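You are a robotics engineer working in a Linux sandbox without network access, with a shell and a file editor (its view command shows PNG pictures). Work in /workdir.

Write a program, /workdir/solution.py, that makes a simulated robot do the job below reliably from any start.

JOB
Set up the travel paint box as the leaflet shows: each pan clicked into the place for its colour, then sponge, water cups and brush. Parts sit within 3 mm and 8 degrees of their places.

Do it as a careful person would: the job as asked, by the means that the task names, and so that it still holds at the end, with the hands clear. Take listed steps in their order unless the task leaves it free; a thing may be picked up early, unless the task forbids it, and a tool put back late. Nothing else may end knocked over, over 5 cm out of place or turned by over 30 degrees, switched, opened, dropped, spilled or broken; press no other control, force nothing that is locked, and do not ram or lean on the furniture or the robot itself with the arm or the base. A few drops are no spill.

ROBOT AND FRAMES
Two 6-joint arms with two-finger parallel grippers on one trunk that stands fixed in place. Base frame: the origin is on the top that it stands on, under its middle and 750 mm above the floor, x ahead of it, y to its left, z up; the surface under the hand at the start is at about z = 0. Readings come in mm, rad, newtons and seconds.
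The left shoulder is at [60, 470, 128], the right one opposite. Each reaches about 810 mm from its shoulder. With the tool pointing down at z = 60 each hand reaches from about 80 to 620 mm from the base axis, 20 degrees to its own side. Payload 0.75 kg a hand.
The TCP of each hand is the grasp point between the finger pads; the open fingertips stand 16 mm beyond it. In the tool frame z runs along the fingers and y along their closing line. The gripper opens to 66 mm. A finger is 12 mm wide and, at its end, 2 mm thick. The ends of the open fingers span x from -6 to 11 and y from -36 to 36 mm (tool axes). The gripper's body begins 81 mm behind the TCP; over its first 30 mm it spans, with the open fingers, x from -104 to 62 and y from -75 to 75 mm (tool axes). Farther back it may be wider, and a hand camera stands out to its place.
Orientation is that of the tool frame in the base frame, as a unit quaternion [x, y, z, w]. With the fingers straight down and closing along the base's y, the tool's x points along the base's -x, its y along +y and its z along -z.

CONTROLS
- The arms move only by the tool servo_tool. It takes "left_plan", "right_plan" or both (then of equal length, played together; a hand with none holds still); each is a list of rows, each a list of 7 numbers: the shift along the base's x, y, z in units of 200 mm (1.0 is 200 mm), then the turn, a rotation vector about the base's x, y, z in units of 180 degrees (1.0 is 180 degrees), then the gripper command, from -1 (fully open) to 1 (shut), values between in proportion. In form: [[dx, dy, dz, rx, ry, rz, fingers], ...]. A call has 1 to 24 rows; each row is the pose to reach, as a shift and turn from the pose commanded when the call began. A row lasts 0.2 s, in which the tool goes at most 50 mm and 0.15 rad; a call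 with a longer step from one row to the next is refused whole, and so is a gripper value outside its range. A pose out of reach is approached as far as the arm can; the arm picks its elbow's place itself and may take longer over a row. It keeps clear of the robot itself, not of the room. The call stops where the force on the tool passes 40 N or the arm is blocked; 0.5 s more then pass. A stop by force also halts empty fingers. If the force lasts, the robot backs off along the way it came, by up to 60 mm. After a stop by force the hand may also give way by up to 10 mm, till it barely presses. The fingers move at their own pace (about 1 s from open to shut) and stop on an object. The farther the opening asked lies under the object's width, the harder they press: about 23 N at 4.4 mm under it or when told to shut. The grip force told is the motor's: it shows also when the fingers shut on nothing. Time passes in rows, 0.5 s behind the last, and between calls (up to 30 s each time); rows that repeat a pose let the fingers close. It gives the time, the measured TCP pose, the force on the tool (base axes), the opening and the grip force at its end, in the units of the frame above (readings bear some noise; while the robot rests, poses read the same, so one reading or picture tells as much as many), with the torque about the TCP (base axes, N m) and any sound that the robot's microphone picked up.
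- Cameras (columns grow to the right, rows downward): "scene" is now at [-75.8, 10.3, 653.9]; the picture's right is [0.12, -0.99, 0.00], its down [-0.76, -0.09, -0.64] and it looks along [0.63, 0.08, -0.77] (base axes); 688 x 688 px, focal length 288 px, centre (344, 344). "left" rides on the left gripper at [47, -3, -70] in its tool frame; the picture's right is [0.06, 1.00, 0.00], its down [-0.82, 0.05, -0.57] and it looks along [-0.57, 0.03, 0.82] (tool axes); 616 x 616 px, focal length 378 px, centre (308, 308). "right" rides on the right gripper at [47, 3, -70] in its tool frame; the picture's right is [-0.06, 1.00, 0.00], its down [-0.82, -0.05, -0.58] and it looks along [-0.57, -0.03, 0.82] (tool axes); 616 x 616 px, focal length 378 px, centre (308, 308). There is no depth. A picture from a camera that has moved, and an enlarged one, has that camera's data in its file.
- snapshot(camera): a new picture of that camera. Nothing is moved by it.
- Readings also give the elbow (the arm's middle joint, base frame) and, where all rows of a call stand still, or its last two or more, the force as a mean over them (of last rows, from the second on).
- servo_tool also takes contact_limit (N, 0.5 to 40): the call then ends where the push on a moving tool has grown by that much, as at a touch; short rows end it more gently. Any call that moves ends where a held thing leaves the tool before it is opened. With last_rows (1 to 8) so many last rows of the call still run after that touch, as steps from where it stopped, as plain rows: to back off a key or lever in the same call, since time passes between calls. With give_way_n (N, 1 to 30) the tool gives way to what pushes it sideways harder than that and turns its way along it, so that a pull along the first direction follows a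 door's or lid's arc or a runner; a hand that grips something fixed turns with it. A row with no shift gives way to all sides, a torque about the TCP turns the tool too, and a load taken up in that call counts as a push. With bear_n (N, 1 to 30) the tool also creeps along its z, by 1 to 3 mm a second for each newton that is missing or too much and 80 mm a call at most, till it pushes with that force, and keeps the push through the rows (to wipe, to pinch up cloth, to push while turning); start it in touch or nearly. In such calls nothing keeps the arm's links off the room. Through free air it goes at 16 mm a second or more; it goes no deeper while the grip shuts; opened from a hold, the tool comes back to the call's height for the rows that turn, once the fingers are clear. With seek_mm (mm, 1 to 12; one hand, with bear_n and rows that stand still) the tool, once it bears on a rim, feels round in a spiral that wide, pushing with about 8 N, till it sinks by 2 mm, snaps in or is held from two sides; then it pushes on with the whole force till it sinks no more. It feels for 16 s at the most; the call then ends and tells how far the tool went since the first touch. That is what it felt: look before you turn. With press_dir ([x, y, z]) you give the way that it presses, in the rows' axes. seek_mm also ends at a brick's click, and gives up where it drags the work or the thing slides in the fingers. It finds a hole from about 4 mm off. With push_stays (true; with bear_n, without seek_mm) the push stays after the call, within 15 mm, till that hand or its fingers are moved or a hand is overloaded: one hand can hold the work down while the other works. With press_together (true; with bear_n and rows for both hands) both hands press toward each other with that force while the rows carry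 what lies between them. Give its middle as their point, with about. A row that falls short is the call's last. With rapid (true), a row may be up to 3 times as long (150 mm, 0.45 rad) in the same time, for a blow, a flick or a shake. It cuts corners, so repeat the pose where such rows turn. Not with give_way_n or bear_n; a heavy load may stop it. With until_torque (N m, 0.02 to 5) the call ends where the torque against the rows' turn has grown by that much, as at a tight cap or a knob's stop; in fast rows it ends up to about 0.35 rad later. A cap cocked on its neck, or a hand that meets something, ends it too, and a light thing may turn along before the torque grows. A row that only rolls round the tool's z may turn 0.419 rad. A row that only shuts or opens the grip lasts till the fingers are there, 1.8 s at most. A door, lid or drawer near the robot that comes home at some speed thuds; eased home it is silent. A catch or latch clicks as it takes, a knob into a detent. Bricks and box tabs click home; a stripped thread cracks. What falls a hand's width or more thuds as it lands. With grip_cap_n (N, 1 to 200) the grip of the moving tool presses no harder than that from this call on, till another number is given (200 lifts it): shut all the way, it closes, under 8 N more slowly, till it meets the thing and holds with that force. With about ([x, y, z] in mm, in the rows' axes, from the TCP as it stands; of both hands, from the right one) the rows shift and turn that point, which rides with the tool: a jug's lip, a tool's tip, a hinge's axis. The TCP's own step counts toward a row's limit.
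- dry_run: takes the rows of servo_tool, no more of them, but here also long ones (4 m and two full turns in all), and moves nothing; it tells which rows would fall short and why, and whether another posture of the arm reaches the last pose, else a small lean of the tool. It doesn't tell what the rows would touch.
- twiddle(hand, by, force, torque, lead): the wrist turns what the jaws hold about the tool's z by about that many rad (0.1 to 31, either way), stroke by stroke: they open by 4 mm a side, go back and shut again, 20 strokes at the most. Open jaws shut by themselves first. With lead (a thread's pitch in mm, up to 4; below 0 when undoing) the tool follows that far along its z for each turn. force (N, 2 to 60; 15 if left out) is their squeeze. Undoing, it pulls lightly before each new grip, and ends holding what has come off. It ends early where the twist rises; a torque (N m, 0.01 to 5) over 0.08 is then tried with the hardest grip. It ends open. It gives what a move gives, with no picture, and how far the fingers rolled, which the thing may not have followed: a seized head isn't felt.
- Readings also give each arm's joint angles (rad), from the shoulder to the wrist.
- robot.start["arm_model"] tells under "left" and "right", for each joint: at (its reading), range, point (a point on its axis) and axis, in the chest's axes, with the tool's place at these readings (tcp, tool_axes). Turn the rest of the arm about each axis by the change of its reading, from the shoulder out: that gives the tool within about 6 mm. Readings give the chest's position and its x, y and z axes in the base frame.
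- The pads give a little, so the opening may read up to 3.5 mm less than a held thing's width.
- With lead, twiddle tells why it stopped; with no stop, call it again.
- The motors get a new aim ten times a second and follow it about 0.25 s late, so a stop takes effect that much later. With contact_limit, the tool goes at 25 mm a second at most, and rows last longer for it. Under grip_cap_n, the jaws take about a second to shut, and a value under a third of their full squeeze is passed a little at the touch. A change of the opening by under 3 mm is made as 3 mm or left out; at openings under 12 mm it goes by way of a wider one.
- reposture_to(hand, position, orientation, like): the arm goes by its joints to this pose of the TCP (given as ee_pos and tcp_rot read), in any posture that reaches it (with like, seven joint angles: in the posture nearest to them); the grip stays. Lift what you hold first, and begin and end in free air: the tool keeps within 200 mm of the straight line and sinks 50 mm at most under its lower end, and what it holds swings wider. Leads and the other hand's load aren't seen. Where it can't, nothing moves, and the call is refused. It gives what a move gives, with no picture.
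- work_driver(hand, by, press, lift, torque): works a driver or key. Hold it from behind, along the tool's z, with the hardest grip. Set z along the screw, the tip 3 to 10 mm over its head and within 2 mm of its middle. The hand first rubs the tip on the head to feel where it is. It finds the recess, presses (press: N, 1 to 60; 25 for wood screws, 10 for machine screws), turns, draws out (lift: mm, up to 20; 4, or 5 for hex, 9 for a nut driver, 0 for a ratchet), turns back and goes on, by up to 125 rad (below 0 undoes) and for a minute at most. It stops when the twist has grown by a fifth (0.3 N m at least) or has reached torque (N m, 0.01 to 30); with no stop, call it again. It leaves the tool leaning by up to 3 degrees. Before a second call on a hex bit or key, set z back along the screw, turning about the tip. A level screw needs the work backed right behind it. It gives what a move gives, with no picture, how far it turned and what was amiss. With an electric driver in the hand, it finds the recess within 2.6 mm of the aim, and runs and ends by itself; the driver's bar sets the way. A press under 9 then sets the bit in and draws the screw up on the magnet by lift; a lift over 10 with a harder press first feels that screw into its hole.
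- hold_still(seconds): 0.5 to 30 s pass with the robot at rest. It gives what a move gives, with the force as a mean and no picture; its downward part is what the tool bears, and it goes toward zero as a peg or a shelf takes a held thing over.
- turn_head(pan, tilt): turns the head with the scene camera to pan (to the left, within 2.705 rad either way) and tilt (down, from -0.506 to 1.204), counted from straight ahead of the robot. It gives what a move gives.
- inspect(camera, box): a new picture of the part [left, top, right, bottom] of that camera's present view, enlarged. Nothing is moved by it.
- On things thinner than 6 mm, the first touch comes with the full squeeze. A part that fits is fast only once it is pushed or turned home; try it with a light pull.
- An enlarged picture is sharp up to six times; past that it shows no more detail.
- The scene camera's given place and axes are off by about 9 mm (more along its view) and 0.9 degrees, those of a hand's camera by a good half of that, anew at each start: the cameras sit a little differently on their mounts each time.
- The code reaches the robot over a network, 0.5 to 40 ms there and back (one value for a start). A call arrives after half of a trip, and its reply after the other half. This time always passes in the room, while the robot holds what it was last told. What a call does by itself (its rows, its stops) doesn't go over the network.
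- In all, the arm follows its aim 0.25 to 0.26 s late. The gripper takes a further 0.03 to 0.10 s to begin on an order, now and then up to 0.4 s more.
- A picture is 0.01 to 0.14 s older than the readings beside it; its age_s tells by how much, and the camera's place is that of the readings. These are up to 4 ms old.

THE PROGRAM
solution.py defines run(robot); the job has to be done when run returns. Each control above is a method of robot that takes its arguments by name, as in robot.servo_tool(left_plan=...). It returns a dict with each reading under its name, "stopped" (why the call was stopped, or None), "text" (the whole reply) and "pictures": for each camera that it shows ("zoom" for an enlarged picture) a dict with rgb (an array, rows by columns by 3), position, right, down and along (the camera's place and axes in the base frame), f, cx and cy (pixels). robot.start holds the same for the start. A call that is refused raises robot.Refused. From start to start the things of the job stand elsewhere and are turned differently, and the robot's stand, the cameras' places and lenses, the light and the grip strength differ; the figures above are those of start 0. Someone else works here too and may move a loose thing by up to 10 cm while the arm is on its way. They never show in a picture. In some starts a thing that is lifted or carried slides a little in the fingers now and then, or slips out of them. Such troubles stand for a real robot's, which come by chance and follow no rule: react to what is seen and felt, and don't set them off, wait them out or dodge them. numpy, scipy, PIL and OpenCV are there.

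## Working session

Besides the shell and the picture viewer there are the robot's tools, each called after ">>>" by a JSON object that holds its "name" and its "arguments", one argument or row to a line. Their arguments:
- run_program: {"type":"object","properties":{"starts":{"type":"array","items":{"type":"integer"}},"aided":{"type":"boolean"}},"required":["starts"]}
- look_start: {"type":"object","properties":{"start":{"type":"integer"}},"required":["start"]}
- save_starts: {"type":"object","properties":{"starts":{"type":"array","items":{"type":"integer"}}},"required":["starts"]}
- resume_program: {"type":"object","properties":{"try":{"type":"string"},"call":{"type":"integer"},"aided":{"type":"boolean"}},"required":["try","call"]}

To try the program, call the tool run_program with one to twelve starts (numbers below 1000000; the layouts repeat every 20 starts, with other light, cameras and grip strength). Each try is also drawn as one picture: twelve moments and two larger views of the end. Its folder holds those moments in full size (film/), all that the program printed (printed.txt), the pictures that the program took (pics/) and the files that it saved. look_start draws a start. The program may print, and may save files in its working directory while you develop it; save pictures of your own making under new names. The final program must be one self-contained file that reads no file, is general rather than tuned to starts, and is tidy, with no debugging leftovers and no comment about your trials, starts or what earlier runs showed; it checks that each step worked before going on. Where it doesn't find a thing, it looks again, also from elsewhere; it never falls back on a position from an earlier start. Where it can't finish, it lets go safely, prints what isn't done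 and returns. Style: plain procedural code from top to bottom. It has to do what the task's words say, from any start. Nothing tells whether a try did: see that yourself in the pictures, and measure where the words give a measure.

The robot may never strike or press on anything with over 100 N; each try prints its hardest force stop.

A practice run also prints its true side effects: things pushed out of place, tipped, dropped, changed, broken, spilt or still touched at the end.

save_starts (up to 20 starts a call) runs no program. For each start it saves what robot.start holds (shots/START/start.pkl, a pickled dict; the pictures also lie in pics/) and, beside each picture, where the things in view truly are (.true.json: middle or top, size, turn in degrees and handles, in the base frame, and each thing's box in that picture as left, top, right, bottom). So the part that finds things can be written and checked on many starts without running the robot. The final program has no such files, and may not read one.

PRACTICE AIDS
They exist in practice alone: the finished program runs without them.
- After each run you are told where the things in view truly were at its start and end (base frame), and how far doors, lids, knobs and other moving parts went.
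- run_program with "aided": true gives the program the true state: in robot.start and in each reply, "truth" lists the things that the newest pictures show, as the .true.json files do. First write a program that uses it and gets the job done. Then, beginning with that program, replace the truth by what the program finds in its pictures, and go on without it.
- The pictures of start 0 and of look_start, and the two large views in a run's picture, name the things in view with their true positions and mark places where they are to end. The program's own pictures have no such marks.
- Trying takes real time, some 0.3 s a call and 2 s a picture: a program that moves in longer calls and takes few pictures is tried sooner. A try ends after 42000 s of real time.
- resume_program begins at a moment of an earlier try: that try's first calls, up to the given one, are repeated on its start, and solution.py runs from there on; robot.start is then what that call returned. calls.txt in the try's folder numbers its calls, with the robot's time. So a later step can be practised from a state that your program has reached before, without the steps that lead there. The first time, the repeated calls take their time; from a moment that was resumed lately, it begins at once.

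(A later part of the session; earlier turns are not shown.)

>>> {"name": "run_program", "arguments": {
  "starts": [154,2094,2016,1005,1008,1001,1000,1004,1012,1007,1010,1013]
}}

```text
start 154: the program ran to its end; ended at 1016 s after 486 calls; force stops 0; side effects: none; picture: runs/033_start154/film.png
truly, at the start (base frame, mm): firm sponge block middle [174.0, 301.0, 8.0], turned 156.0 degrees; small water cup middle [408.0, -171.0, 27.0], turned -23.0 degrees; small water cup middle [260.0, -304.0, 27.0], turned -25.0 degrees; short travel brush middle [466.0, -222.0, 28.0], turned -90.0 degrees; white full pan middle [234.0, -166.0, 19.0], turned -27.0 degrees; yellow full pan middle [335.0, 240.0, 19.0], turned -174.0 degrees; orange full pan middle [526.0, -250.0, 19.0], turned -36.0 degrees; red full pan middle [423.0, 243.0, 19.0], turned 57.0 degrees; pink full pan middle [323.0, 152.0, 19.0], turned -119.0 degrees; purple full pan middle [281.0, -177.0, 19.0], turned 35.0 degrees; blue full pan middle [170.0, 77.0, 6.0], turned -64.0 degrees; teal full pan middle [181.0, -177.0, 13.0], turned 110.0 degrees; green full pan middle [205.0, -257.0, 19.0], turned -5.0 degrees; brown full pan middle [377.0, 295.0, 19.0], turned 85.0 degrees; grey full pan middle [199.0, 224.0, 19.0], turned -27.0 degrees; black full pan middle [419.0, -314.0, 19.0], turned 117.0 degrees
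truly, at the end (base frame, mm): firm sponge block middle [291.0, 85.0, 25.0], turned 90.0 degrees; small water cup middle [264.0, -102.0, 30.0], turned 4.0 degrees; small water cup middle [318.0, -103.0, 30.0], turned -17.0 degrees; short travel brush middle [291.0, -6.0, 30.0], turned -90.0 degrees; white full pan middle [318.0, 52.0, 21.0], turned 90.0 degrees; yellow full pan middle [318.0, 29.0, 21.0], turned 90.0 degrees; orange full pan middle [318.0, 6.0, 21.0], turned 90.0 degrees; red full pan middle [318.0, -17.0, 21.0], turned -90.0 degrees; pink full pan middle [318.0, -40.0, 21.0], turned 90.0 degrees; purple full pan middle [318.0, -62.0, 21.0], turned -90.0 degrees; blue full pan middle [264.0, 52.0, 21.0], turned -90.0 degrees; teal full pan middle [264.0, 29.0, 21.0], turned -91.0 degrees; green full pan middle [264.0, 6.0, 21.0], turned 90.0 degrees; brown full pan middle [264.0, -17.0, 21.0], turned 90.0 degrees; grey full pan middle [264.0, -40.0, 21.0], turned -90.0 degrees; black full pan middle [264.0, -62.0, 21.0], turned 90.0 degrees
The paint box is set up.
calls 481 real 1234 cpu 134

start 2094: the program ran to its end; ended at 991 s after 476 calls; force stops 0; side effects: none; picture: runs/033_start2094/film.png
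truly, at the start (base frame, mm): firm sponge block middle [174.0, 301.0, 8.0], turned 156.0 degrees; small water cup middle [408.0, -171.0, 27.0], turned -23.0 degrees; small water cup middle [260.0, -304.0, 27.0], turned -25.0 degrees; short travel brush middle [467.0, -222.0, 28.0], turned -90.0 degrees; white full pan middle [234.0, -166.0, 19.0], turned -27.0 degrees; yellow full pan middle [335.0, 240.0, 19.0], turned -174.0 degrees; orange full pan middle [526.0, -250.0, 19.0], turned -36.0 degrees; red full pan middle [423.0, 243.0, 19.0], turned 57.0 degrees; pink full pan middle [323.0, 152.0, 19.0], turned -119.0 degrees; purple full pan middle [281.0, -177.0, 19.0], turned 35.0 degrees; blue full pan middle [170.0, 77.0, 6.0], turned -64.0 degrees; teal full pan middle [181.0, -177.0, 13.0], turned 111.0 degrees; green full pan middle [205.0, -257.0, 19.0], turned -5.0 degrees; brown full pan middle [377.0, 295.0, 19.0], turned 85.0 degrees; grey full pan middle [199.0, 224.0, 19.0], turned -27.0 degrees; black full pan middle [419.0, -314.0, 19.0], turned 118.0 degrees
truly, at the end (base frame, mm): firm sponge block middle [291.0, 86.0, 25.0], turned 90.0 degrees; small water cup middle [318.0, -103.0, 30.0], turned -1.0 degrees; small water cup middle [264.0, -102.0, 30.0], turned -24.0 degrees; short travel brush middle [292.0, -5.0, 30.0], turned -90.0 degrees; white full pan middle [318.0, 52.0, 21.0], turned -90.0 degrees; yellow full pan middle [318.0, 29.0, 21.0], turned 90.0 degrees; orange full pan middle [318.0, 6.0, 21.0], turned 90.0 degrees; red full pan middle [318.0, -16.0, 21.0], turned 90.0 degrees; pink full pan middle [318.0, -39.0, 21.0], turned 90.0 degrees; purple full pan middle [318.0, -62.0, 21.0], turned -90.0 degrees; blue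 full pan middle [264.0, 52.0, 21.0], turned -90.0 degrees; teal full pan middle [264.0, 29.0, 21.0], turned -90.0 degrees; green full pan middle [264.0, 6.0, 21.0], turned 90.0 degrees; brown full pan middle [264.0, -16.0, 21.0], turned 90.0 degrees; grey full pan middle [264.0, -39.0, 21.0], turned -90.0 degrees; black full pan middle [264.0, -62.0, 21.0], turned 90.0 degrees
The paint box is set up.
calls 472 real 1312 cpu 174

start 2016: the program ran to its end; ended at 881 s after 438 calls; force stops 0; side effects: none; picture: runs/033_start2016/film.png
truly, at the start (base frame, mm): firm sponge block middle [333.0, 307.0, 20.0], turned -125.0 degrees; small water cup middle [509.0, -267.0, 27.0], turned -112.0 degrees; small water cup middle [152.0, -152.0, 17.0], turned -85.0 degrees; short travel brush middle [467.0, -222.0, 28.0], turned -90.0 degrees; white full pan middle [193.0, -60.0, 19.0], turned 119.0 degrees; yellow full pan middle [232.0, 241.0, 19.0], turned 145.0 degrees; orange full pan middle [396.0, -325.0, 16.0], turned 27.0 degrees; red full pan middle [421.0, 276.0, 19.0], turned 23.0 degrees; pink full pan middle [382.0, 223.0, 19.0], turned 47.0 degrees; purple full pan middle [226.0, -308.0, 19.0], turned 113.0 degrees; blue full pan middle [443.0, 130.0, 19.0], turned -61.0 degrees; teal full pan middle [322.0, -269.0, 19.0], turned -143.0 degrees; green full pan middle [405.0, -185.0, 19.0], turned 45.0 degrees; brown full pan middle [464.0, 237.0, 19.0], turned 11.0 degrees; grey full pan middle [320.0, 154.0, 19.0], turned 47.0 degrees; black full pan middle [224.0, -260.0, 19.0], turned 153.0 degrees
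truly, at the end (base frame, mm): firm sponge block middle [291.0, 84.0, 25.0], turned -90.0 degrees; small water cup middle [318.0, -102.0, 30.0], turned -175.0 degrees; small water cup middle [264.0, -103.0, 30.0], turned -38.0 degrees; short travel brush middle [291.0, -8.0, 30.0], turned -90.0 degrees; white full pan middle [318.0, 51.0, 21.0], turned 90.0 degrees; yellow full pan middle [318.0, 29.0, 21.0], turned 90.0 degrees; orange full pan middle [318.0, 6.0, 21.0], turned -90.0 degrees; red full pan middle [318.0, -17.0, 21.0], turned -91.0 degrees; pink full pan middle [318.0, -40.0, 21.0], turned 90.0 degrees; purple full pan middle [318.0, -63.0, 21.0], turned 90.0 degrees; blue full pan middle [264.0, 51.0, 21.0], turned -90.0 degrees; teal full pan middle [264.0, 29.0, 21.0], turned -90.0 degrees; green full pan middle [264.0, 6.0, 21.0], turned 90.0 degrees; brown full pan middle [264.0, -17.0, 21.0], turned 90.0 degrees; grey full pan middle [264.0, -40.0, 21.0], turned 90.0 degrees; black full pan middle [264.0, -63.0, 21.0], turned 90.0 degrees
The paint box is set up.
calls 436 real 1175 cpu 114

start 1005: the program ran to its end; ended at 878 s after 438 calls; force stops 0; side effects: none; picture: runs/033_start1005/film.png
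truly, at the start (base frame, mm): firm sponge block middle [452.0, 314.0, 23.0], turned -150.0 degrees; small water cup middle [404.0, -52.0, 27.0], turned -92.0 degrees; small water cup middle [353.0, -189.0, 27.0], turned 68.0 degrees; short travel brush middle [466.0, -122.0, 28.0], turned -90.0 degrees; white full pan middle [237.0, -88.0, 19.0], turned -44.0 degrees; yellow full pan middle [211.0, 289.0, 19.0], turned 79.0 degrees; orange full pan middle [420.0, -233.0, 6.0], turned -101.0 degrees; red full pan middle [341.0, 287.0, 19.0], turned 86.0 degrees; pink full pan middle [178.0, 105.0, 12.0], turned -90.0 degrees; purple full pan middle [383.0, -118.0, 19.0], turned -38.0 degrees; blue full pan middle [199.0, 159.0, 19.0], turned -112.0 degrees; teal full pan middle [521.0, -160.0, 19.0], turned 74.0 degrees; green full pan middle [285.0, -95.0, 19.0], turned -55.0 degrees; brown full pan middle [181.0, 385.0, 6.0], turned -179.0 degrees; grey full pan middle [177.0, 208.0, 12.0], turned 124.0 degrees; black full pan middle [292.0, -227.0, 15.0], turned -26.0 degrees
truly, at the end (base frame, mm): firm sponge block middle [294.0, 186.0, 25.0], turned -90.0 degrees; small water cup middle [266.0, -1.0, 30.0], turned -63.0 degrees; small water cup middle [321.0, -1.0, 30.0], turned 111.0 degrees; short travel brush middle [295.0, 95.0, 30.0], turned -90.0 degrees; white full pan middle [321.0, 153.0, 21.0], turned 90.0 degrees; yellow full pan middle [321.0, 130.0, 21.0], turned 90.0 degrees; orange full pan middle [321.0, 107.0, 21.0], turned -90.0 degrees; red full pan middle [321.0, 84.0, 21.0], turned 90.0 degrees; pink full pan middle [321.0, 62.0, 21.0], turned 90.0 degrees; purple full pan middle [321.0, 39.0, 21.0], turned -91.0 degrees; blue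 full pan middle [267.0, 153.0, 21.0], turned -90.0 degrees; teal full pan middle [267.0, 130.0, 21.0], turned 89.0 degrees; green full pan middle [267.0, 107.0, 21.0], turned 90.0 degrees; brown full pan middle [267.0, 84.0, 21.0], turned 90.0 degrees; grey full pan middle [267.0, 62.0, 21.0], turned 90.0 degrees; black full pan middle [267.0, 39.0, 21.0], turned 90.0 degrees
The paint box is set up.
calls 430 real 1177 cpu 116

start 1008: the program ran to its end; ended at 1003 s after 480 calls; force stops 0; side effects: none; picture: runs/033_start1008/film.png
truly, at the start (base frame, mm): firm sponge block middle [169.0, 204.0, 8.0], turned -167.0 degrees; small water cup middle [406.0, -255.0, 27.0], turned -61.0 degrees; small water cup middle [535.0, -299.0, 27.0], turned -126.0 degrees; short travel brush middle [467.0, -222.0, 28.0], turned -90.0 degrees; white full pan middle [268.0, -197.0, 19.0], turned -123.0 degrees; yellow full pan middle [387.0, 154.0, 19.0], turned 161.0 degrees; orange full pan middle [379.0, -328.0, 14.0], turned -180.0 degrees; red full pan middle [307.0, 259.0, 19.0], turned -165.0 degrees; pink full pan middle [181.0, 315.0, 6.0], turned 148.0 degrees; purple full pan middle [330.0, -209.0, 19.0], turned 15.0 degrees; blue full pan middle [389.0, 296.0, 19.0], turned -174.0 degrees; teal full pan middle [183.0, -330.0, 6.0], turned -135.0 degrees; green full pan middle [200.0, -245.0, 19.0], turned -36.0 degrees; brown full pan middle [479.0, 227.0, 19.0], turned 18.0 degrees; grey full pan middle [466.0, 278.0, 19.0], turned 152.0 degrees; black full pan middle [206.0, -173.0, 19.0], turned -105.0 degrees
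truly, at the end (base frame, mm): firm sponge block middle [292.0, 86.0, 25.0], turned -90.0 degrees; small water cup middle [264.0, -101.0, 30.0], turned -34.0 degrees; small water cup middle [318.0, -102.0, 30.0], turned -29.0 degrees; short travel brush middle [292.0, -7.0, 30.0], turned -90.0 degrees; white full pan middle [319.0, 52.0, 21.0], turned 90.0 degrees; yellow full pan middle [319.0, 29.0, 21.0], turned 90.0 degrees; orange full pan middle [319.0, 6.0, 21.0], turned -90.0 degrees; red full pan middle [319.0, -16.0, 21.0], turned 90.0 degrees; pink full pan middle [319.0, -39.0, 21.0], turned -90.0 degrees; purple full pan middle [319.0, -62.0, 21.0], turned -91.0 degrees; blue full pan middle [265.0, 52.0, 21.0], turned 90.0 degrees; teal full pan middle [265.0, 29.0, 21.0], turned 90.0 degrees; green full pan middle [265.0, 7.0, 21.0], turned -90.0 degrees; brown full pan middle [265.0, -16.0, 21.0], turned -90.0 degrees; grey full pan middle [265.0, -39.0, 21.0], turned 90.0 degrees; black full pan middle [265.0, -62.0, 21.0], turned -90.0 degrees
The paint box is set up.
calls 474 real 1261 cpu 126

start 1001: the program ran to its end; ended at 912 s after 456 calls; force stops 0; side effects: none; picture: runs/033_start1001/film.png
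truly, at the start (base frame, mm): firm sponge block middle [180.0, 164.0, 19.0], turned 136.0 degrees; small water cup middle [175.0, -149.0, 20.0], turned 74.0 degrees; small water cup middle [261.0, -45.0, 27.0], turned 55.0 degrees; short travel brush middle [466.0, -72.0, 28.0], turned -90.0 degrees; white full pan middle [207.0, -18.0, 19.0], turned 122.0 degrees; yellow full pan middle [416.0, 430.0, 19.0], turned 104.0 degrees; orange full pan middle [420.0, -74.0, 19.0], turned 79.0 degrees; red full pan middle [370.0, 462.0, 6.0], turned 96.0 degrees; pink full pan middle [166.0, 367.0, 10.0], turned -33.0 degrees; purple full pan middle [277.0, -108.0, 19.0], turned -83.0 degrees; blue full pan middle [281.0, 304.0, 19.0], turned 22.0 degrees; teal full pan middle [233.0, -167.0, 19.0], turned 26.0 degrees; green full pan middle [393.0, -30.0, 19.0], turned -102.0 degrees; brown full pan middle [467.0, 411.0, 19.0], turned -21.0 degrees; grey full pan middle [287.0, 464.0, 12.0], turned -1.0 degrees; black full pan middle [207.0, -77.0, 19.0], turned 162.0 degrees
truly, at the end (base frame, mm): firm sponge block middle [291.0, 236.0, 25.0], turned -90.0 degrees; small water cup middle [265.0, 49.0, 30.0], turned -37.0 degrees; small water cup middle [319.0, 47.0, 30.0], turned 78.0 degrees; short travel brush middle [292.0, 145.0, 30.0], turned -90.0 degrees; white full pan middle [319.0, 202.0, 21.0], turned 90.0 degrees; yellow full pan middle [319.0, 179.0, 21.0], turned 90.0 degrees; orange full pan middle [319.0, 157.0, 21.0], turned 90.0 degrees; red full pan middle [319.0, 134.0, 21.0], turned -90.0 degrees; pink full pan middle [319.0, 111.0, 21.0], turned 90.0 degrees; purple full pan middle [319.0, 88.0, 21.0], turned -91.0 degrees; blue full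 pan middle [265.0, 202.0, 21.0], turned -90.0 degrees; teal full pan middle [265.0, 179.0, 21.0], turned -91.0 degrees; green full pan middle [265.0, 157.0, 21.0], turned 90.0 degrees; brown full pan middle [265.0, 134.0, 21.0], turned -90.0 degrees; grey full pan middle [265.0, 111.0, 21.0], turned -90.0 degrees; black full pan middle [265.0, 88.0, 21.0], turned 90.0 degrees
The paint box is set up.
calls 450 real 1214 cpu 134

start 1000: the program ran to its end; ended at 1075 s after 529 calls; force stops 0; side effects: none; picture: runs/033_start1000/film.png
truly, at the start (base frame, mm): firm sponge block middle [478.0, 361.0, 23.0], turned -134.0 degrees; small water cup middle [397.0, -95.0, 27.0], turned -90.0 degrees; small water cup middle [196.0, -210.0, 27.0], turned 40.0 degrees; short travel brush middle [466.0, -122.0, 28.0], turned -90.0 degrees; white full pan middle [413.0, -153.0, 19.0], turned 179.0 degrees; yellow full pan middle [156.0, 171.0, 6.0], turned -30.0 degrees; orange full pan middle [365.0, -231.0, 13.0], turned 178.0 degrees; red full pan middle [197.0, 406.0, 15.0], turned -22.0 degrees; pink full pan middle [403.0, 359.0, 19.0], turned 30.0 degrees; purple full pan middle [368.0, -176.0, 19.0], turned 17.0 degrees; blue full pan middle [180.0, 72.0, 13.0], turned -122.0 degrees; teal full pan middle [273.0, -126.0, 19.0], turned -126.0 degrees; green full pan middle [199.0, 2.0, 19.0], turned 93.0 degrees; brown full pan middle [446.0, 279.0, 19.0], turned -13.0 degrees; grey full pan middle [355.0, 390.0, 19.0], turned 37.0 degrees; black full pan middle [249.0, -230.0, 13.0], turned 0.0 degrees
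truly, at the end (base frame, mm): firm sponge block middle [293.0, 186.0, 25.0], turned -90.0 degrees; small water cup middle [319.0, -1.0, 30.0], turned -67.0 degrees; small water cup middle [266.0, -1.0, 30.0], turned -16.0 degrees; short travel brush middle [293.0, 93.0, 30.0], turned -90.0 degrees; white full pan middle [320.0, 153.0, 21.0], turned -90.0 degrees; yellow full pan middle [320.0, 130.0, 21.0], turned 90.0 degrees; orange full pan middle [320.0, 107.0, 21.0], turned 90.0 degrees; red full pan middle [320.0, 84.0, 21.0], turned -90.0 degrees; pink full pan middle [320.0, 61.0, 21.0], turned -90.0 degrees; purple full pan middle [319.0, 39.0, 21.0], turned 90.0 degrees; blue full pan middle [266.0, 153.0, 21.0], turned 89.0 degrees; teal full pan middle [266.0, 130.0, 21.0], turned 90.0 degrees; green full pan middle [266.0, 107.0, 21.0], turned 90.0 degrees; brown full pan middle [266.0, 84.0, 21.0], turned 90.0 degrees; grey full pan middle [266.0, 62.0, 21.0], turned -90.0 degrees; black full pan middle [265.0, 39.0, 21.0], turned 89.0 degrees
The paint box is set up.
calls 522 real 1380 cpu 157

start 1004: the program ran to its end; ended at 1120 s after 549 calls; force stops 0; side effects: none; picture: runs/033_start1004/film.png
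truly, at the start (base frame, mm): firm sponge block middle [440.0, 301.0, 23.0], turned -169.0 degrees; small water cup middle [427.0, -65.0, 27.0], turned 77.0 degrees; small water cup middle [273.0, -182.0, 27.0], turned 90.0 degrees; short travel brush middle [466.0, -122.0, 28.0], turned -90.0 degrees; white full pan middle [513.0, -204.0, 19.0], turned -6.0 degrees; yellow full pan middle [233.0, 290.0, 19.0], turned 98.0 degrees; orange full pan middle [167.0, -50.0, 10.0], turned -167.0 degrees; red full pan middle [272.0, 370.0, 19.0], turned 47.0 degrees; pink full pan middle [391.0, 299.0, 19.0], turned 140.0 degrees; purple full pan middle [406.0, -141.0, 19.0], turned 176.0 degrees; blue full pan middle [425.0, 419.0, 10.0], turned 126.0 degrees; teal full pan middle [433.0, -240.0, 6.0], turned -178.0 degrees; green full pan middle [177.0, -91.0, 12.0], turned -122.0 degrees; brown full pan middle [206.0, 355.0, 19.0], turned 103.0 degrees; grey full pan middle [171.0, 108.0, 10.0], turned 0.0 degrees; black full pan middle [208.0, -239.0, 6.0], turned 14.0 degrees
truly, at the end (base frame, mm): firm sponge block middle [291.0, 186.0, 25.0], turned -90.0 degrees; small water cup middle [264.0, -2.0, 30.0], turned 79.0 degrees; small water cup middle [318.0, -1.0, 30.0], turned 91.0 degrees; short travel brush middle [291.0, 94.0, 30.0], turned -90.0 degrees; white full pan middle [318.0, 152.0, 21.0], turned 90.0 degrees; yellow full pan middle [318.0, 130.0, 21.0], turned 90.0 degrees; orange full pan middle [318.0, 107.0, 21.0], turned -90.0 degrees; red full pan middle [318.0, 84.0, 21.0], turned 90.0 degrees; pink full pan middle [318.0, 61.0, 21.0], turned 90.0 degrees; purple full pan middle [318.0, 38.0, 21.0], turned -90.0 degrees; blue full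 pan middle [264.0, 152.0, 21.0], turned 90.0 degrees; teal full pan middle [264.0, 130.0, 21.0], turned -91.0 degrees; green full pan middle [264.0, 107.0, 21.0], turned -90.0 degrees; brown full pan middle [264.0, 84.0, 21.0], turned 90.0 degrees; grey full pan middle [264.0, 61.0, 21.0], turned -90.0 degrees; black full pan middle [264.0, 38.0, 21.0], turned 90.0 degrees
The paint box is set up.
calls 541 real 1378 cpu 167

start 1012: the program ran to its end; ended at 1062 s after 498 calls; force stops 0; side effects: none; picture: runs/033_start1012/film.png
truly, at the start (base frame, mm): firm sponge block middle [206.0, 315.0, 19.0], turned 165.0 degrees; small water cup middle [259.0, -205.0, 27.0], turned 83.0 degrees; small water cup middle [414.0, -336.0, 20.0], turned 65.0 degrees; short travel brush middle [466.0, -222.0, 28.0], turned -90.0 degrees; white full pan middle [195.0, -243.0, 19.0], turned 96.0 degrees; yellow full pan middle [396.0, 274.0, 19.0], turned -73.0 degrees; orange full pan middle [328.0, -195.0, 19.0], turned -108.0 degrees; red full pan middle [280.0, 319.0, 10.0], turned 130.0 degrees; pink full pan middle [420.0, 142.0, 19.0], turned 49.0 degrees; purple full pan middle [181.0, 55.0, 13.0], turned 88.0 degrees; blue full pan middle [309.0, 192.0, 19.0], turned -154.0 degrees; teal full pan middle [208.0, -346.0, 10.0], turned 104.0 degrees; green full pan middle [201.0, -46.0, 19.0], turned 40.0 degrees; brown full pan middle [198.0, 223.0, 19.0], turned 38.0 degrees; grey full pan middle [468.0, 141.0, 19.0], turned 10.0 degrees; black full pan middle [409.0, -206.0, 19.0], turned -54.0 degrees
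truly, at the end (base frame, mm): firm sponge block middle [292.0, 85.0, 25.0], turned -90.0 degrees; small water cup middle [318.0, -102.0, 30.0], turned 85.0 degrees; small water cup middle [264.0, -102.0, 30.0], turned -152.0 degrees; short travel brush middle [292.0, -6.0, 30.0], turned -90.0 degrees; white full pan middle [318.0, 52.0, 21.0], turned -90.0 degrees; yellow full pan middle [318.0, 29.0, 21.0], turned -90.0 degrees; orange full pan middle [318.0, 6.0, 21.0], turned -90.0 degrees; red full pan middle [318.0, -16.0, 21.0], turned 90.0 degrees; pink full pan middle [318.0, -39.0, 21.0], turned -90.0 degrees; purple full pan middle [318.0, -62.0, 21.0], turned 90.0 degrees; blue full pan middle [264.0, 52.0, 21.0], turned 90.0 degrees; teal full pan middle [264.0, 29.0, 21.0], turned -90.0 degrees; green full pan middle [264.0, 6.0, 21.0], turned 90.0 degrees; brown full pan middle [264.0, -16.0, 21.0], turned 90.0 degrees; grey full pan middle [264.0, -39.0, 21.0], turned -91.0 degrees; black full pan middle [264.0, -62.0, 21.0], turned -90.0 degrees
The paint box is set up.
calls 492 real 1363 cpu 194

start 1007: the program ran to its end; ended at 1670 s after 1777 calls; force stops 0; side effects: none; picture: runs/033_start1007/film.png
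truly, at the start (base frame, mm): firm sponge block middle [378.0, 299.0, 23.0], turned 173.0 degrees; small water cup middle [299.0, -88.0, 27.0], turned 137.0 degrees; small water cup middle [370.0, -141.0, 27.0], turned -178.0 degrees; short travel brush middle [466.0, -122.0, 28.0], turned -90.0 degrees; white full pan middle [203.0, -138.0, 19.0], turned 108.0 degrees; yellow full pan middle [246.0, 413.0, 6.0], turned 92.0 degrees; orange full pan middle [198.0, 94.0, 19.0], turned 34.0 degrees; red full pan middle [258.0, 266.0, 19.0], turned 43.0 degrees; pink full pan middle [174.0, 229.0, 10.0], turned -47.0 degrees; purple full pan middle [179.0, 159.0, 12.0], turned 91.0 degrees; blue full pan middle [434.0, 257.0, 19.0], turned -132.0 degrees; teal full pan middle [174.0, -11.0, 6.0], turned 6.0 degrees; green full pan middle [410.0, -240.0, 10.0], turned -149.0 degrees; brown full pan middle [454.0, 345.0, 19.0], turned -99.0 degrees; grey full pan middle [281.0, 374.0, 19.0], turned 118.0 degrees; black full pan middle [206.0, -65.0, 19.0], turned -145.0 degrees
truly, at the end (base frame, mm): firm sponge block middle [288.0, 178.0, 25.0], turned -89.0 degrees; small water cup middle [318.0, -8.0, 30.0], turned 155.0 degrees; small water cup middle [264.0, -10.0, 30.0], turned -134.0 degrees; short travel brush middle [290.0, 86.0, 30.0], turned -88.0 degrees; white full pan middle [315.0, 145.0, 21.0], turned 90.0 degrees; yellow full pan middle [316.0, 123.0, 21.0], turned 91.0 degrees; orange full pan middle [316.0, 100.0, 21.0], turned 91.0 degrees; red full pan middle [317.0, 77.0, 21.0], turned 90.0 degrees; pink full pan middle [317.0, 54.0, 21.0], turned 91.0 degrees; purple full pan middle [318.0, 31.0, 21.0], turned -89.0 degrees; blue full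 pan middle [261.0, 144.0, 21.0], turned 91.0 degrees; teal full pan middle [262.0, 122.0, 21.0], turned -89.0 degrees; green full pan middle [262.0, 99.0, 21.0], turned 91.0 degrees; brown full pan middle [263.0, 76.0, 21.0], turned -89.0 degrees; grey full pan middle [263.0, 53.0, 21.0], turned 91.0 degrees; black full pan middle [264.0, 30.0, 21.0], turned -89.0 degrees
The paint box is set up.
calls 692 real 2080 cpu 411

start 1010: the program ran to its end; ended at 862 s after 435 calls; force stops 0; side effects: none; picture: runs/033_start1010/film.png
truly, at the start (base frame, mm): firm sponge block middle [420.0, 248.0, 23.0], turned 91.0 degrees; small water cup middle [343.0, -64.0, 27.0], turned -174.0 degrees; small water cup middle [306.0, -169.0, 27.0], turned 7.0 degrees; short travel brush middle [466.0, -122.0, 28.0], turned -90.0 degrees; white full pan middle [186.0, 37.0, 15.0], turned 56.0 degrees; yellow full pan middle [433.0, 379.0, 19.0], turned 137.0 degrees; orange full pan middle [394.0, -243.0, 10.0], turned 86.0 degrees; red full pan middle [452.0, 294.0, 19.0], turned -135.0 degrees; pink full pan middle [334.0, 332.0, 19.0], turned -116.0 degrees; purple full pan middle [207.0, -159.0, 19.0], turned 38.0 degrees; blue full pan middle [277.0, 251.0, 19.0], turned 155.0 degrees; teal full pan middle [299.0, -95.0, 19.0], turned -8.0 degrees; green full pan middle [204.0, 112.0, 19.0], turned -16.0 degrees; brown full pan middle [393.0, 313.0, 19.0], turned 5.0 degrees; grey full pan middle [199.0, 284.0, 19.0], turned -4.0 degrees; black full pan middle [224.0, -80.0, 19.0], turned 46.0 degrees
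truly, at the end (base frame, mm): firm sponge block middle [291.0, 185.0, 25.0], turned 90.0 degrees; small water cup middle [318.0, -3.0, 30.0], turned -156.0 degrees; small water cup middle [264.0, -2.0, 30.0], turned 44.0 degrees; short travel brush middle [292.0, 92.0, 30.0], turned -90.0 degrees; white full pan middle [318.0, 151.0, 21.0], turned -90.0 degrees; yellow full pan middle [318.0, 129.0, 21.0], turned 90.0 degrees; orange full pan middle [318.0, 106.0, 21.0], turned 90.0 degrees; red full pan middle [318.0, 83.0, 21.0], turned 90.0 degrees; pink full pan middle [318.0, 60.0, 21.0], turned 90.0 degrees; purple full pan middle [318.0, 37.0, 21.0], turned 90.0 degrees; blue full pan middle [264.0, 151.0, 21.0], turned 90.0 degrees; teal full pan middle [264.0, 129.0, 21.0], turned 90.0 degrees; green full pan middle [264.0, 106.0, 21.0], turned -90.0 degrees; brown full pan middle [264.0, 83.0, 21.0], turned 90.0 degrees; grey full pan middle [264.0, 60.0, 21.0], turned -90.0 degrees; black full pan middle [264.0, 37.0, 21.0], turned 90.0 degrees
The paint box is set up.
calls 433 real 1122 cpu 112

start 1013: the program ran to its end; ended at 998 s after 486 calls; force stops 0; side effects: none; picture: runs/033_start1013/film.png
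truly, at the start (base frame, mm): firm sponge block middle [463.0, 356.0, 23.0], turned -176.0 degrees; small water cup middle [213.0, -70.0, 27.0], turned 141.0 degrees; small water cup middle [327.0, -234.0, 21.0], turned -165.0 degrees; short travel brush middle [466.0, -122.0, 28.0], turned -90.0 degrees; white full pan middle [360.0, -151.0, 19.0], turned 115.0 degrees; yellow full pan middle [413.0, 294.0, 19.0], turned -158.0 degrees; orange full pan middle [229.0, -235.0, 6.0], turned -98.0 degrees; red full pan middle [333.0, 412.0, 13.0], turned 49.0 degrees; pink full pan middle [318.0, 248.0, 19.0], turned -110.0 degrees; purple full pan middle [177.0, 165.0, 10.0], turned -146.0 degrees; blue full pan middle [399.0, 234.0, 19.0], turned -65.0 degrees; teal full pan middle [542.0, -183.0, 19.0], turned -33.0 degrees; green full pan middle [307.0, -160.0, 19.0], turned -21.0 degrees; brown full pan middle [408.0, 399.0, 19.0], turned -125.0 degrees; grey full pan middle [391.0, 341.0, 19.0], turned 56.0 degrees; black full pan middle [173.0, -204.0, 10.0], turned 32.0 degrees
truly, at the end (base frame, mm): firm sponge block middle [292.0, 185.0, 25.0], turned -90.0 degrees; small water cup middle [318.0, -3.0, 30.0], turned 142.0 degrees; small water cup middle [264.0, -3.0, 30.0], turned -3.0 degrees; short travel brush middle [291.0, 92.0, 30.0], turned -90.0 degrees; white full pan middle [319.0, 151.0, 21.0], turned 90.0 degrees; yellow full pan middle [319.0, 129.0, 21.0], turned 90.0 degrees; orange full pan middle [319.0, 106.0, 21.0], turned 91.0 degrees; red full pan middle [319.0, 83.0, 21.0], turned 89.0 degrees; pink full pan middle [319.0, 60.0, 21.0], turned -90.0 degrees; purple full pan middle [318.0, 37.0, 21.0], turned 90.0 degrees;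 blue full pan middle [265.0, 152.0, 21.0], turned -90.0 degrees; teal full pan middle [265.0, 129.0, 21.0], turned 90.0 degrees; green full pan middle [265.0, 106.0, 21.0], turned -90.0 degrees; brown full pan middle [265.0, 83.0, 21.0], turned -90.0 degrees; grey full pan middle [265.0, 60.0, 21.0], turned -90.0 degrees; black full pan middle [264.0, 38.0, 21.0], turned -91.0 degrees
The paint box is set up.
calls 480 real 1268 cpu 133
```

```bash
cd /workdir && python summ.py 033 | cut -c1-170; grep -c "not allowed" runs/033_start1007/trace.txt
```

```text
===== runs/033_start1000 The paint box is set up. | calls 522 real 1380 cpu 157
   yellow True picks=3 lowers=5 denied=1 pics ['42']
   orange True picks=2 lowers=4 pics ['59']
   white True picks=2 lowers=3 noticed=1 pics ['68']
   brush True picks=2 pickfail=1 lowers=4 notthere=1 search=1 unseated=4 pics ['123']
===== runs/033_start1001 The paint box is set up. | calls 450 real 1214 cpu 134
   pink True picks=3 lowers=4 pics ['47']
   orange True picks=2 lowers=3 pics ['58']
===== runs/033_start1004 The paint box is set up. | calls 541 real 1378 cpu 167
   purple True picks=2 lowers=6 spot=1 lowfail=1 pics ['30']
   orange True picks=2 lowers=3 pics ['56']
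   white True picks=2 lowers=3 pics ['64']
   teal True picks=2 lowers=4 pics ['82']
   grey True picks=3 lowers=4 pics ['91']
   blue True picks=2 lowers=3 pics ['107']
   front cup True picks=1 pickfail=1 lowers=2 notthere=1 search=1 pics ['129']
   == CHECK clicks 12 loose 0 unseated=1 pics ['148']
===== runs/033_start1005 The paint box is set up. | calls 430 real 1177 cpu 116
   yellow True picks=1 lowers=2 noticed=1 pics ['42']
   brown True picks=2 lowers=3 denied=2 pics ['67']
===== runs/033_start1007 The paint box is set up. | calls 692 real 2080 cpu 411
   yellow False pickfail=8 notthere=1 search=1 denied=188 pics ['42']
   pink True picks=2 lowers=3 pics ['66']
   white True picks=1 lowers=4 pics ['79']
   green True picks=2 lowers=3 pics ['106']
   yellow False pickfail=8 reach=2 denied=330 pics ['120']
   brush True picks=2 lowers=5 unseated=3 pics ['159']
   yellow False pickfail=8 reach=3 denied=317 pics ['170']
   yellow True picks=2 pickfail=3 lowers=3 denied=153 pics ['190']
===== runs/033_start1008 The paint box is set up. | calls 474 real 1261 cpu 126
   orange True picks=2 lowers=3 pics ['50']
   sponge True picks=2 lowers=3 pics ['96']
   == CHECK clicks 12 loose 3 unseated=1 pics ['106']
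   == CHECK clicks 12 loose 0 unseated=1 pics ['121']
===== runs/033_start1010 The paint box is set up. | calls 433 real 1122 cpu 112
   orange True picks=2 lowers=4 reach=1 spot=1 lowfail=1 pics ['52']
===== runs/033_start1012 The paint box is set up. | calls 492 real 1363 cpu 194
   purple True picks=1 pickfail=1 lowers=2 notthere=1 search=1 pics ['32']
   red True picks=2 lowers=3 pics ['46']
   teal True picks=3 lowers=4 pics ['84']
===== runs/033_start1013 The paint box is set up. | calls 480 real 1268 cpu 133
   purple True picks=2 lowers=3 pics ['32']
   white True picks=2 lowers=3 pics ['60']
   black True picks=2 lowers=3 pics ['68']
   brush True picks=2 lowers=2 search=1 stop=2 lowfail=1 pics ['118']
===== runs/033_start154 The paint box is set up. | calls 481 real 1234 cpu 134
   orange True picks=2 lowers=3 noticed=1 pics ['50']
   sponge True picks=2 lowers=3 pics ['94']
   == CHECK clicks 12 loose 1 unseated=1 pics ['113']
   brush True picks=1 pickfail=1 lowers=2 notthere=1 search=1 pics ['114']
   == CHECK clicks 12 loose 0 unseated=1 pics ['128']
===== runs/033_start2016 The paint box is set up. | calls 436 real 1175 cpu 114
   front cup True picks=2 lowers=3 pics ['104']
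===== runs/033_start2094 The paint box is set up. | calls 472 real 1312 cpu 174
   red True picks=1 pickfail=1 lowers=2 notthere=1 search=1 pics ['35']
   orange True picks=2 lowers=3 pics ['59']
   sponge True picks=2 lowers=3 pics ['104']
   == CHECK clicks 12 loose 0 unseated=1 pics ['128']
988
```

View /workdir/runs/033_start1007/film.png

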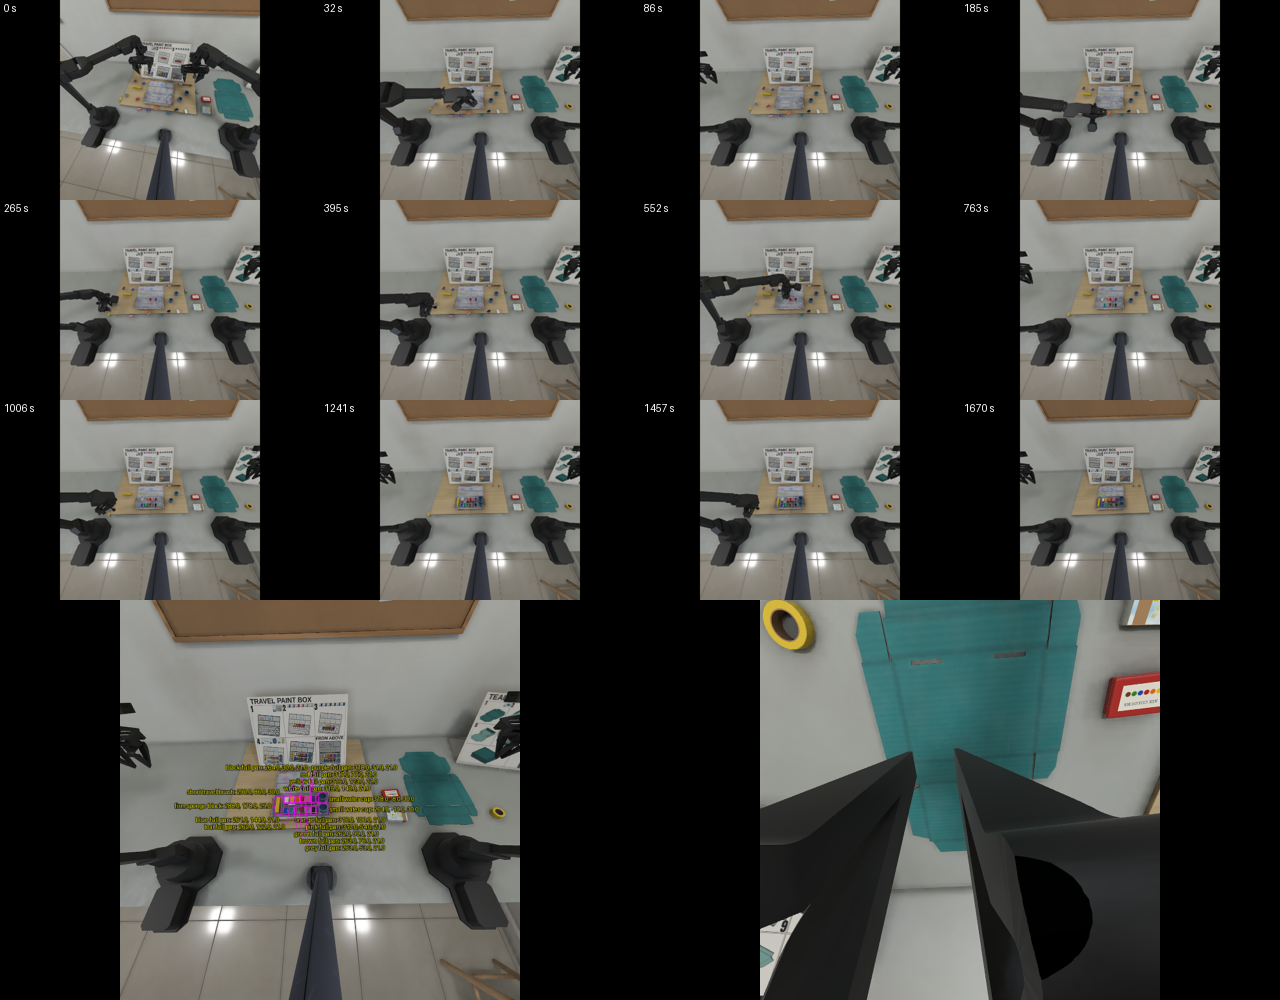

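```bash
cd /workdir && grep -v "not allowed\|clutter" runs/033_start1007/trace.txt | awk '/plan yellow/{f=1} f{print} /INSTALL yellow/{exit}' | cut -c1-170; grep "calibrate" runs/033_start1007/trace.txt | cut -c1-200
```

```text
 plan yellow  cpu 0 call 104 t=257
        travel left True [-0.  -0.5  0.3 -0.2 -0.1  0.1]
    look pic 42 yellow moved [ 1.2 -1.3  0.8  0.7 -0.1  0.1] at [251.1 411.9   6.9] tilt 0 share 0.93 len 241 col 0.26
        gap 43 -> 42.6 0.1
        move True [ 1.  -0.4 -0.1 -0.1 -0.1  0. ] F [0.5 0.4 1.1] z 23
        gap 0 -> 0.0 0.0
        gap 43 -> 43.0 0.1
        move True [ 0.1 -0.2  1.   0.1 -0.5 -0.2] F [ 0.9  0.2 -2.6] z 58
      LETGO dz 0.0 F 1.1 gap 0.0 ff 0.0 | dz -0.1 F -0.3 gap 0.0 ff 0.1 | dz 0.1 F -0.1 gap 43.0 ff 0.1
  PICK yellow FAILED
 plan yellow  cpu 0 call 112 t=272
        travel left True [ 0.9 -0.4  1.4  0.2 -0.2 -0. ]
    look pic 43 yellow NOT THERE share 0.48 len 151 col 0.26
  PICK yellow FAILED
        travel left True [ 0.4  0.2 -1.  -0.1 -0.2  0. ]
      box [ 0.1 -0.9  0.1 -0.   0.  -0.4] share 0.80 len 2031
identify pic 51 missing [] cpu 42
 plan yellow  cpu 5 call 124 t=288
 plan yellow  cpu 5 call 124 t=288
        travel left True [-0.1  0.6  0.6  0.1  0.  -0.1]
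    look pic 52 yellow moved [ 1.7 -1.8 -0.   0.  -0.9 -0. ] at [200.  410.4   6. ] tilt 1 share 0.95 len 188 col 0.39
        travel left True [ 0.4 -1.  -0.3 -0.2 -0.1  0.4]
    look pic 53 yellow moved [-0.6  0.5  0.8  0.   0.8  0.1] at [199.3 410.9   6.8] tilt 0 share 0.97 len 180 col 0.31
  PICK yellow FAILED
 plan yellow  cpu 4 call 128 t=332
 plan yellow  cpu 5 call 128 t=332
        travel left True [ 0.8 -0.1  1.3 -0.2 -0.5  0.1]
    look pic 54 yellow moved [ 0.4 -0.7 -0.  -0.1 -0.5 -0.1] at [199.7 410.2   6.8] tilt 1 share 0.98 len 187 col 0.24
        gap 26 -> 25.4 0.1
        move True [ 0.6 -0.8  4.5 -0.3 -0.1 -0.4] F [-4.8  4.  35. ] z 25
        gap 26 -> 25.4 0.0
        move True [ 0.9 -0.6  0.7 -0.  -0.3  0.1] F [ 0.2  0.7 -2.3] z 65
      LETGO dz 0.0 F 35.0 gap 24.8 ff 0.2 | dz 0.3 F 0.4 gap 25.4 ff 0.2 | dz 0.3 F 0.0 gap 25.4 ff 0.0
  PICK yellow FAILED
 plan yellow  cpu 5 call 135 t=356
        travel left True [-1.1 -0.5 -0.5  0.1  0.2  0. ]
    look pic 55 yellow moved [  -0.3    0.3   -0.3    0.9   -0.2 -179.9] at [199.4 410.5   6.4] tilt 0 share 0.79 len 237 col 0.42
        travel left True [0.3 0.2 0.8 0.  0.  0.1]
    look pic 56 yellow moved [  0.5  -0.1   0.5  -0.2   0.1 179.9] at [199.9 410.4   6.9] tilt 0 share 0.98 len 184 col 0.10
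        gap 26 -> 26.2 0.1
        move True [ 0.1 -0.9  4.8 -0.2 -0.3 -0.8] F [-7.   5.  34.9] z 25
        gap 26 -> 26.2 0.0
        move True [ 0.1  0.5  1.1  0.1 -0.2 -0. ] F [ 0.3 -0.7 -2.8] z 65
      LETGO dz 0.0 F 34.9 gap 25.4 ff 0.0 | dz 0.2 F 1.6 gap 26.2 ff 0.0 | dz 0.2 F -0.5 gap 26.2 ff 0.0
  PICK yellow FAILED
 plan yellow  cpu 5 call 146 t=384
        travel left True [-0.4 -0.3  0.4 -0.1  0.1 -0.1]
    look pic 57 yellow moved [  -0.3    0.2   -0.5    0.4   -0.1 -180. ] at [199.6 410.7   6.5] tilt 0 share 0.78 len 238 col 0.44
        travel left True [ 0.6 -0.1  0.4 -0.1 -0.2  0.3]
    look pic 58 yellow moved [  0.2  -0.4   0.5  -0.4   0.2 180. ] at [199.8 410.2   7. ] tilt 0 share 0.98 len 184 col 0.15
        travel left True [ 0.1 -0.6  0.5 -0.1 -0.1 -0.2]
    look pic 59 yellow moved [  -0.3    0.    -0.5    0.2   -0.8 -179.9] at [199.5 410.2   6.5] tilt 0 share 0.78 len 237 col 0.43
  PICK yellow FAILED
 plan yellow  cpu 5 call 155 t=411
        travel left True [ 0.7  0.2 -0.1  0.   0.  -0. ]
    look pic 60 yellow moved [  0.3   0.1   0.4  -0.2   0.7 179.9] at [199.8 410.4   6.9] tilt 0 share 0.98 len 184 col 0.14
        travel left True [ 0.   0.2  0.2  0.   0.1 -0. ]
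    look pic 61 yellow moved [-0.1  0.4 -0.2  0.1  0.1  0.1] at [199.7 410.8   6.7] tilt 0 share 0.98 len 180 col 0.26
        travel left True [-0.4  0.3  0.2  0.  -0.1 -0. ]
    look pic 62 yellow moved [-0.2 -0.2  0.1 -0.  -0.6 -0. ] at [199.5 410.6   6.8] tilt 1 share 0.98 len 187 col 0.23
  PICK yellow FAILED
 plan yellow  cpu 5 call 162 t=436
        travel left True [ 0.2 -1.1 -0.2 -0.4  0.   0.3]
    look pic 63 yellow moved [-0.3  0.3  0.   0.   0.6  0.1] at [199.3 410.9   6.8] tilt 0 share 0.97 len 181 col 0.20
        travel left True [ 0.3 -0.   0.2 -0.1 -0.1  0.1]
    look pic 64 yellow moved [ 0.3 -0.5  0.1 -0.  -0.5 -0. ] at [199.5 410.4   7. ] tilt 1 share 0.98 len 187 col 0.34
        travel left True [ 0.8 -1.3 -0.2  0.1  0.2 -0. ]
    look pic 65 yellow moved [-0.1  0.3  0.   0.1  0.5  0.1] at [199.5 410.7   7. ] tilt 0 share 0.97 len 180 col 0.15
  PICK yellow FAILED
== INSTALL yellow False cpu 95 real 884
calibrate left True 9 [-0.7  0.4 -0.7  1.7 -0.7  2.2  0.  -0.9 -0.1  5.5  1.6  0.  -3.9  1.   4.9  0.5  0.   0.5] box [298.7  89.8  18.    0.    0.    0.3] white [156.  159.8 166.5] cpu 23
calibrate right True 18 [ 0.3 -0.1 -0.4 -1.7 -0.2 -3.4 -0.   0.3  0.8  6.3  2.  -0.  -5.6  8.4  5.7 -0.4  0.3  0.2] box [296.3  88.6  18.    0.    0.   -0.1] white [149.4 149.4 152.3] cpu 24
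```

```bash
cd /workdir && export OMP_NUM_THREADS=1 OPENBLAS_NUM_THREADS=1; python dev3.py 033_start1007 42 52 54 55 56 190; grep -v "not allowed\|clutter\|travel" runs/033_start1007/trace.txt | awk '/look pic 170/{f=1} f{print}' | cut -c1-150 | grep -v "seated?\|box \[" | tail -75
```

```text
        move True [-0.5  0.1 -0.4  0.1  0.1 -0.1] F [ 0.1 -0.2 -1.7] z 109
      LETGO dz 0.0 F 0.8 gap 42.4 ff 0.1 | dz -0.3 F -0.8 gap 42.4 ff 0.1 | dz -0.3 F -0.2 gap 42.4 ff 0.0
  PICK yellow FAILED
 plan yellow  cpu 7 call 616 t=1467
    look pic 188 yellow moved [-0.3  0.1 -0.  -0.   0.2  0.1] at [199.4 410.5   6.3] tilt 0 share 0.77 len 234 col 0.38
        gap 43 -> 42.4 0.2
      !! call 620 ["left hand out of reach, approached as far as the arm can: row 5 (row 5: the arm would meet the robot's body; short by 6.0 mm and 0
        move False [-2.3  3.3 66.1  1.1  0.8 -0.2] F [0.4 0.1 0.6] z 22
        gap 43 -> 42.4 0.0
        move True [-0.9  0.1 -0.4  0.  -0.  -0.1] F [-0.3  0.  -2.4] z 123
      LETGO dz 0.0 F 0.6 gap 42.4 ff 0.1 | dz -0.1 F 0.6 gap 42.4 ff 0.1 | dz -0.1 F 0.0 gap 42.4 ff 0.0
  PICK yellow FAILED
== INSTALL yellow False cpu 81 real 1898
== CHECK clicks 11 loose 1
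 plan yellow  cpu 7 call 628 t=1491
 plan yellow  cpu 7 call 628 t=1491
 plan yellow  cpu 8 call 628 t=1491
    look pic 190 yellow moved [  0.3  -0.3   0.5  -0.2   0.3 179.8] at [199.7 410.2   6.8] tilt 0 share 0.98 len 184 col 0.13
    look pic 191 yellow moved [-0.2  0.4  0.1  0.   0.   0. ] at [199.5 410.6   6.9] tilt 0 share 0.97 len 180 col 0.17
    look pic 192 yellow moved [ 0.1 -0.2 -0.1 -0.  -0.  -0. ] at [199.6 410.4   6.9] tilt 0 share 0.98 len 184 col 0.10
  PICK yellow FAILED
 plan yellow  cpu 8 call 634 t=1530
    look pic 193 yellow moved [-0.2  0.4  0.   0.   0.   0. ] at [199.4 410.8   6.9] tilt 0 share 0.97 len 180 col 0.17
    look pic 194 yellow moved [ 0.6 -0.2 -0.9  0.  -0.7  0.1] at [200.  410.5   6. ] tilt 1 share 0.96 len 188 col 0.50
    look pic 195 yellow moved [-0.5  0.3  0.7  0.1  0.7  0. ] at [199.5 410.8   6.7] tilt 0 share 0.98 len 181 col 0.16
  PICK yellow FAILED
 plan yellow  cpu 8 call 640 t=1555
    look pic 196 yellow moved [ 0.2 -0.5  0.4 -0.2 -0.  -0.2] at [199.6 410.3   7.1] tilt 0 share 0.98 len 184 col 0.09
        gap 32 -> 32.1 0.1
        move True [ 0.4  0.3  3.2  0.  -0.1  0.1] F [-8.   3.1 34.1] z 26
        gap 0 -> 0.0 24.6
        gap 32 -> 31.3 0.0
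        move True [ 0.   0.2 -0.2 -0.   0.2  0.1] F [ 0.5 -0.6 -3.1] z 64
      LETGO dz 0.0 F 13.1 gap 0.0 ff 24.6 | dz 0.1 F 0.3 gap 0.0 ff 25.1 | dz 0.3 F 2.1 gap 31.3 ff 0.0
  PICK yellow FAILED
 plan yellow  cpu 7 call 648 t=1581
    look pic 197 yellow moved [-0.3 16.2 -0.2 -0.4 -0.1  1.4] at [199.3 426.5   6.9] tilt 0 share 0.95 len 185 col 0.23
    look pic 198 yellow moved [ 0.6 -0.7  0.   0.4  0.1 -0.1] at [199.9 425.8   7. ] tilt 0 share 0.98 len 181 col 0.09
        gap 32 -> 32.3 0.0
        move True [ 1.2 -0.6  0.1  0.1 -0.2  0.2] F [1.5 0.5 2.3] z 19
        gap 0 -> 18.3 16.0
        move True [ 0.2  0.3 -0.3  0.  -0.3  0. ] F [ 0.3  0.  -3.2] z 44
  PICK yellow left w19 o32 tilt 30>30 [254.9 339.   19. ] gap 18.3
    held pic 199 [ 0.   0.  -1.4 -0.1 -1.   0.3] share 0.94 len 163 gap 18.3
      stop at -1.5
        move True [ 0.1 -0.   2.2 -0.1 -0.1  0.1] F [ 0.9 -0.3 12.2] z 28
        gap 25 -> 25.2 0.0
        move True [-0.3  0.5 -0.7  0.2 -0.2 -0.1] F [ 0.2 -0.1 -2.2] z 66
      LETGO dz 0.0 F 12.2 gap 18.3 ff 15.5 | dz 0.0 F 3.0 gap 18.3 ff 15.9 | dz 0.0 F -1.1 gap 25.2 ff 0.0
    look pic 200 yellow moved [ 0.1 -0.1 -0.7  0.1 -0.3 -0. ] at [255.1 338.8  19. ] tilt 0 share 0.98 len 183 col 0.12
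 plan yellow  cpu 0 call 663 t=1617
    look pic 201 yellow moved [-0.3  0.3  0.1  0.3  0.3  0. ] at [254.8 339.1  19. ] tilt 0 share 0.92 len 241 col 0.18
        gap 37 -> 37.2 0.1
        move True [-0.1  0.5 -0.2  0.2  0.1 -0.2] F [1.2 0.  1.4] z 38
        gap 0 -> 29.2 15.4
        move True [-0.3  0.1 -0.   0.3  0.2  0.1] F [-0.2  0.3 -3.1] z 63
  PICK yellow left w30 o37 tilt 0>0 final gap 29.2
    held pic 202 [ 0.2 -0.1 -1.  -0.1 -0.4 -0.1] share 0.95 len 200 gap 29.2
        move True [-2.2  2.  -2.2  0.5  0.6  0.1] F [-1.   1.6  1.2] z 49
    held pic 203 [ 0.2 -0.1 -1.  -0.1 -0.4 -0.1] share 0.95 len 200 gap 29.2
      stop at -1.5
        move True [-0.  -0.7  2.9 -0.1 -0.3  0.1] F [ 0.6  0.6 11.2] z 38
        gap 36 -> 36.1 0.0
        move True [-1.   1.  -2.5  0.1  0.1  0. ] F [ 0.1 -0.9 -1.9] z 76
      LETGO dz 0.0 F 11.2 gap 29.2 ff 15.3 | dz 0.0 F 4.3 gap 29.2 ff 15.4 | dz 0.1 F 0.8 gap 36.1 ff 0.0
    look pic 204 yellow SEATED
    look pic 205 yellow SEATED
        move True [ 0.8 -0.6  2.2 -0.  -0.1 -0. ] F [-0.3  0.7 13.4] z 43
      !! call 683 t=1649 stopped None heard snap
        push 14 True F [ 1.2 -2.7 19.5] [-0.4  0.7 -1.  -0.2  0.  -0.1]
        move True [ 0.5  1.  -0.8  0.2  0.4  0.2] F [-0.9  0.5 -2.6] z 68
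  CLICK yellow True
== INSTALL yellow True cpu 53 real 2068
    look pic 207 sponge SEATED
== CHECK clicks 12 loose 0
```

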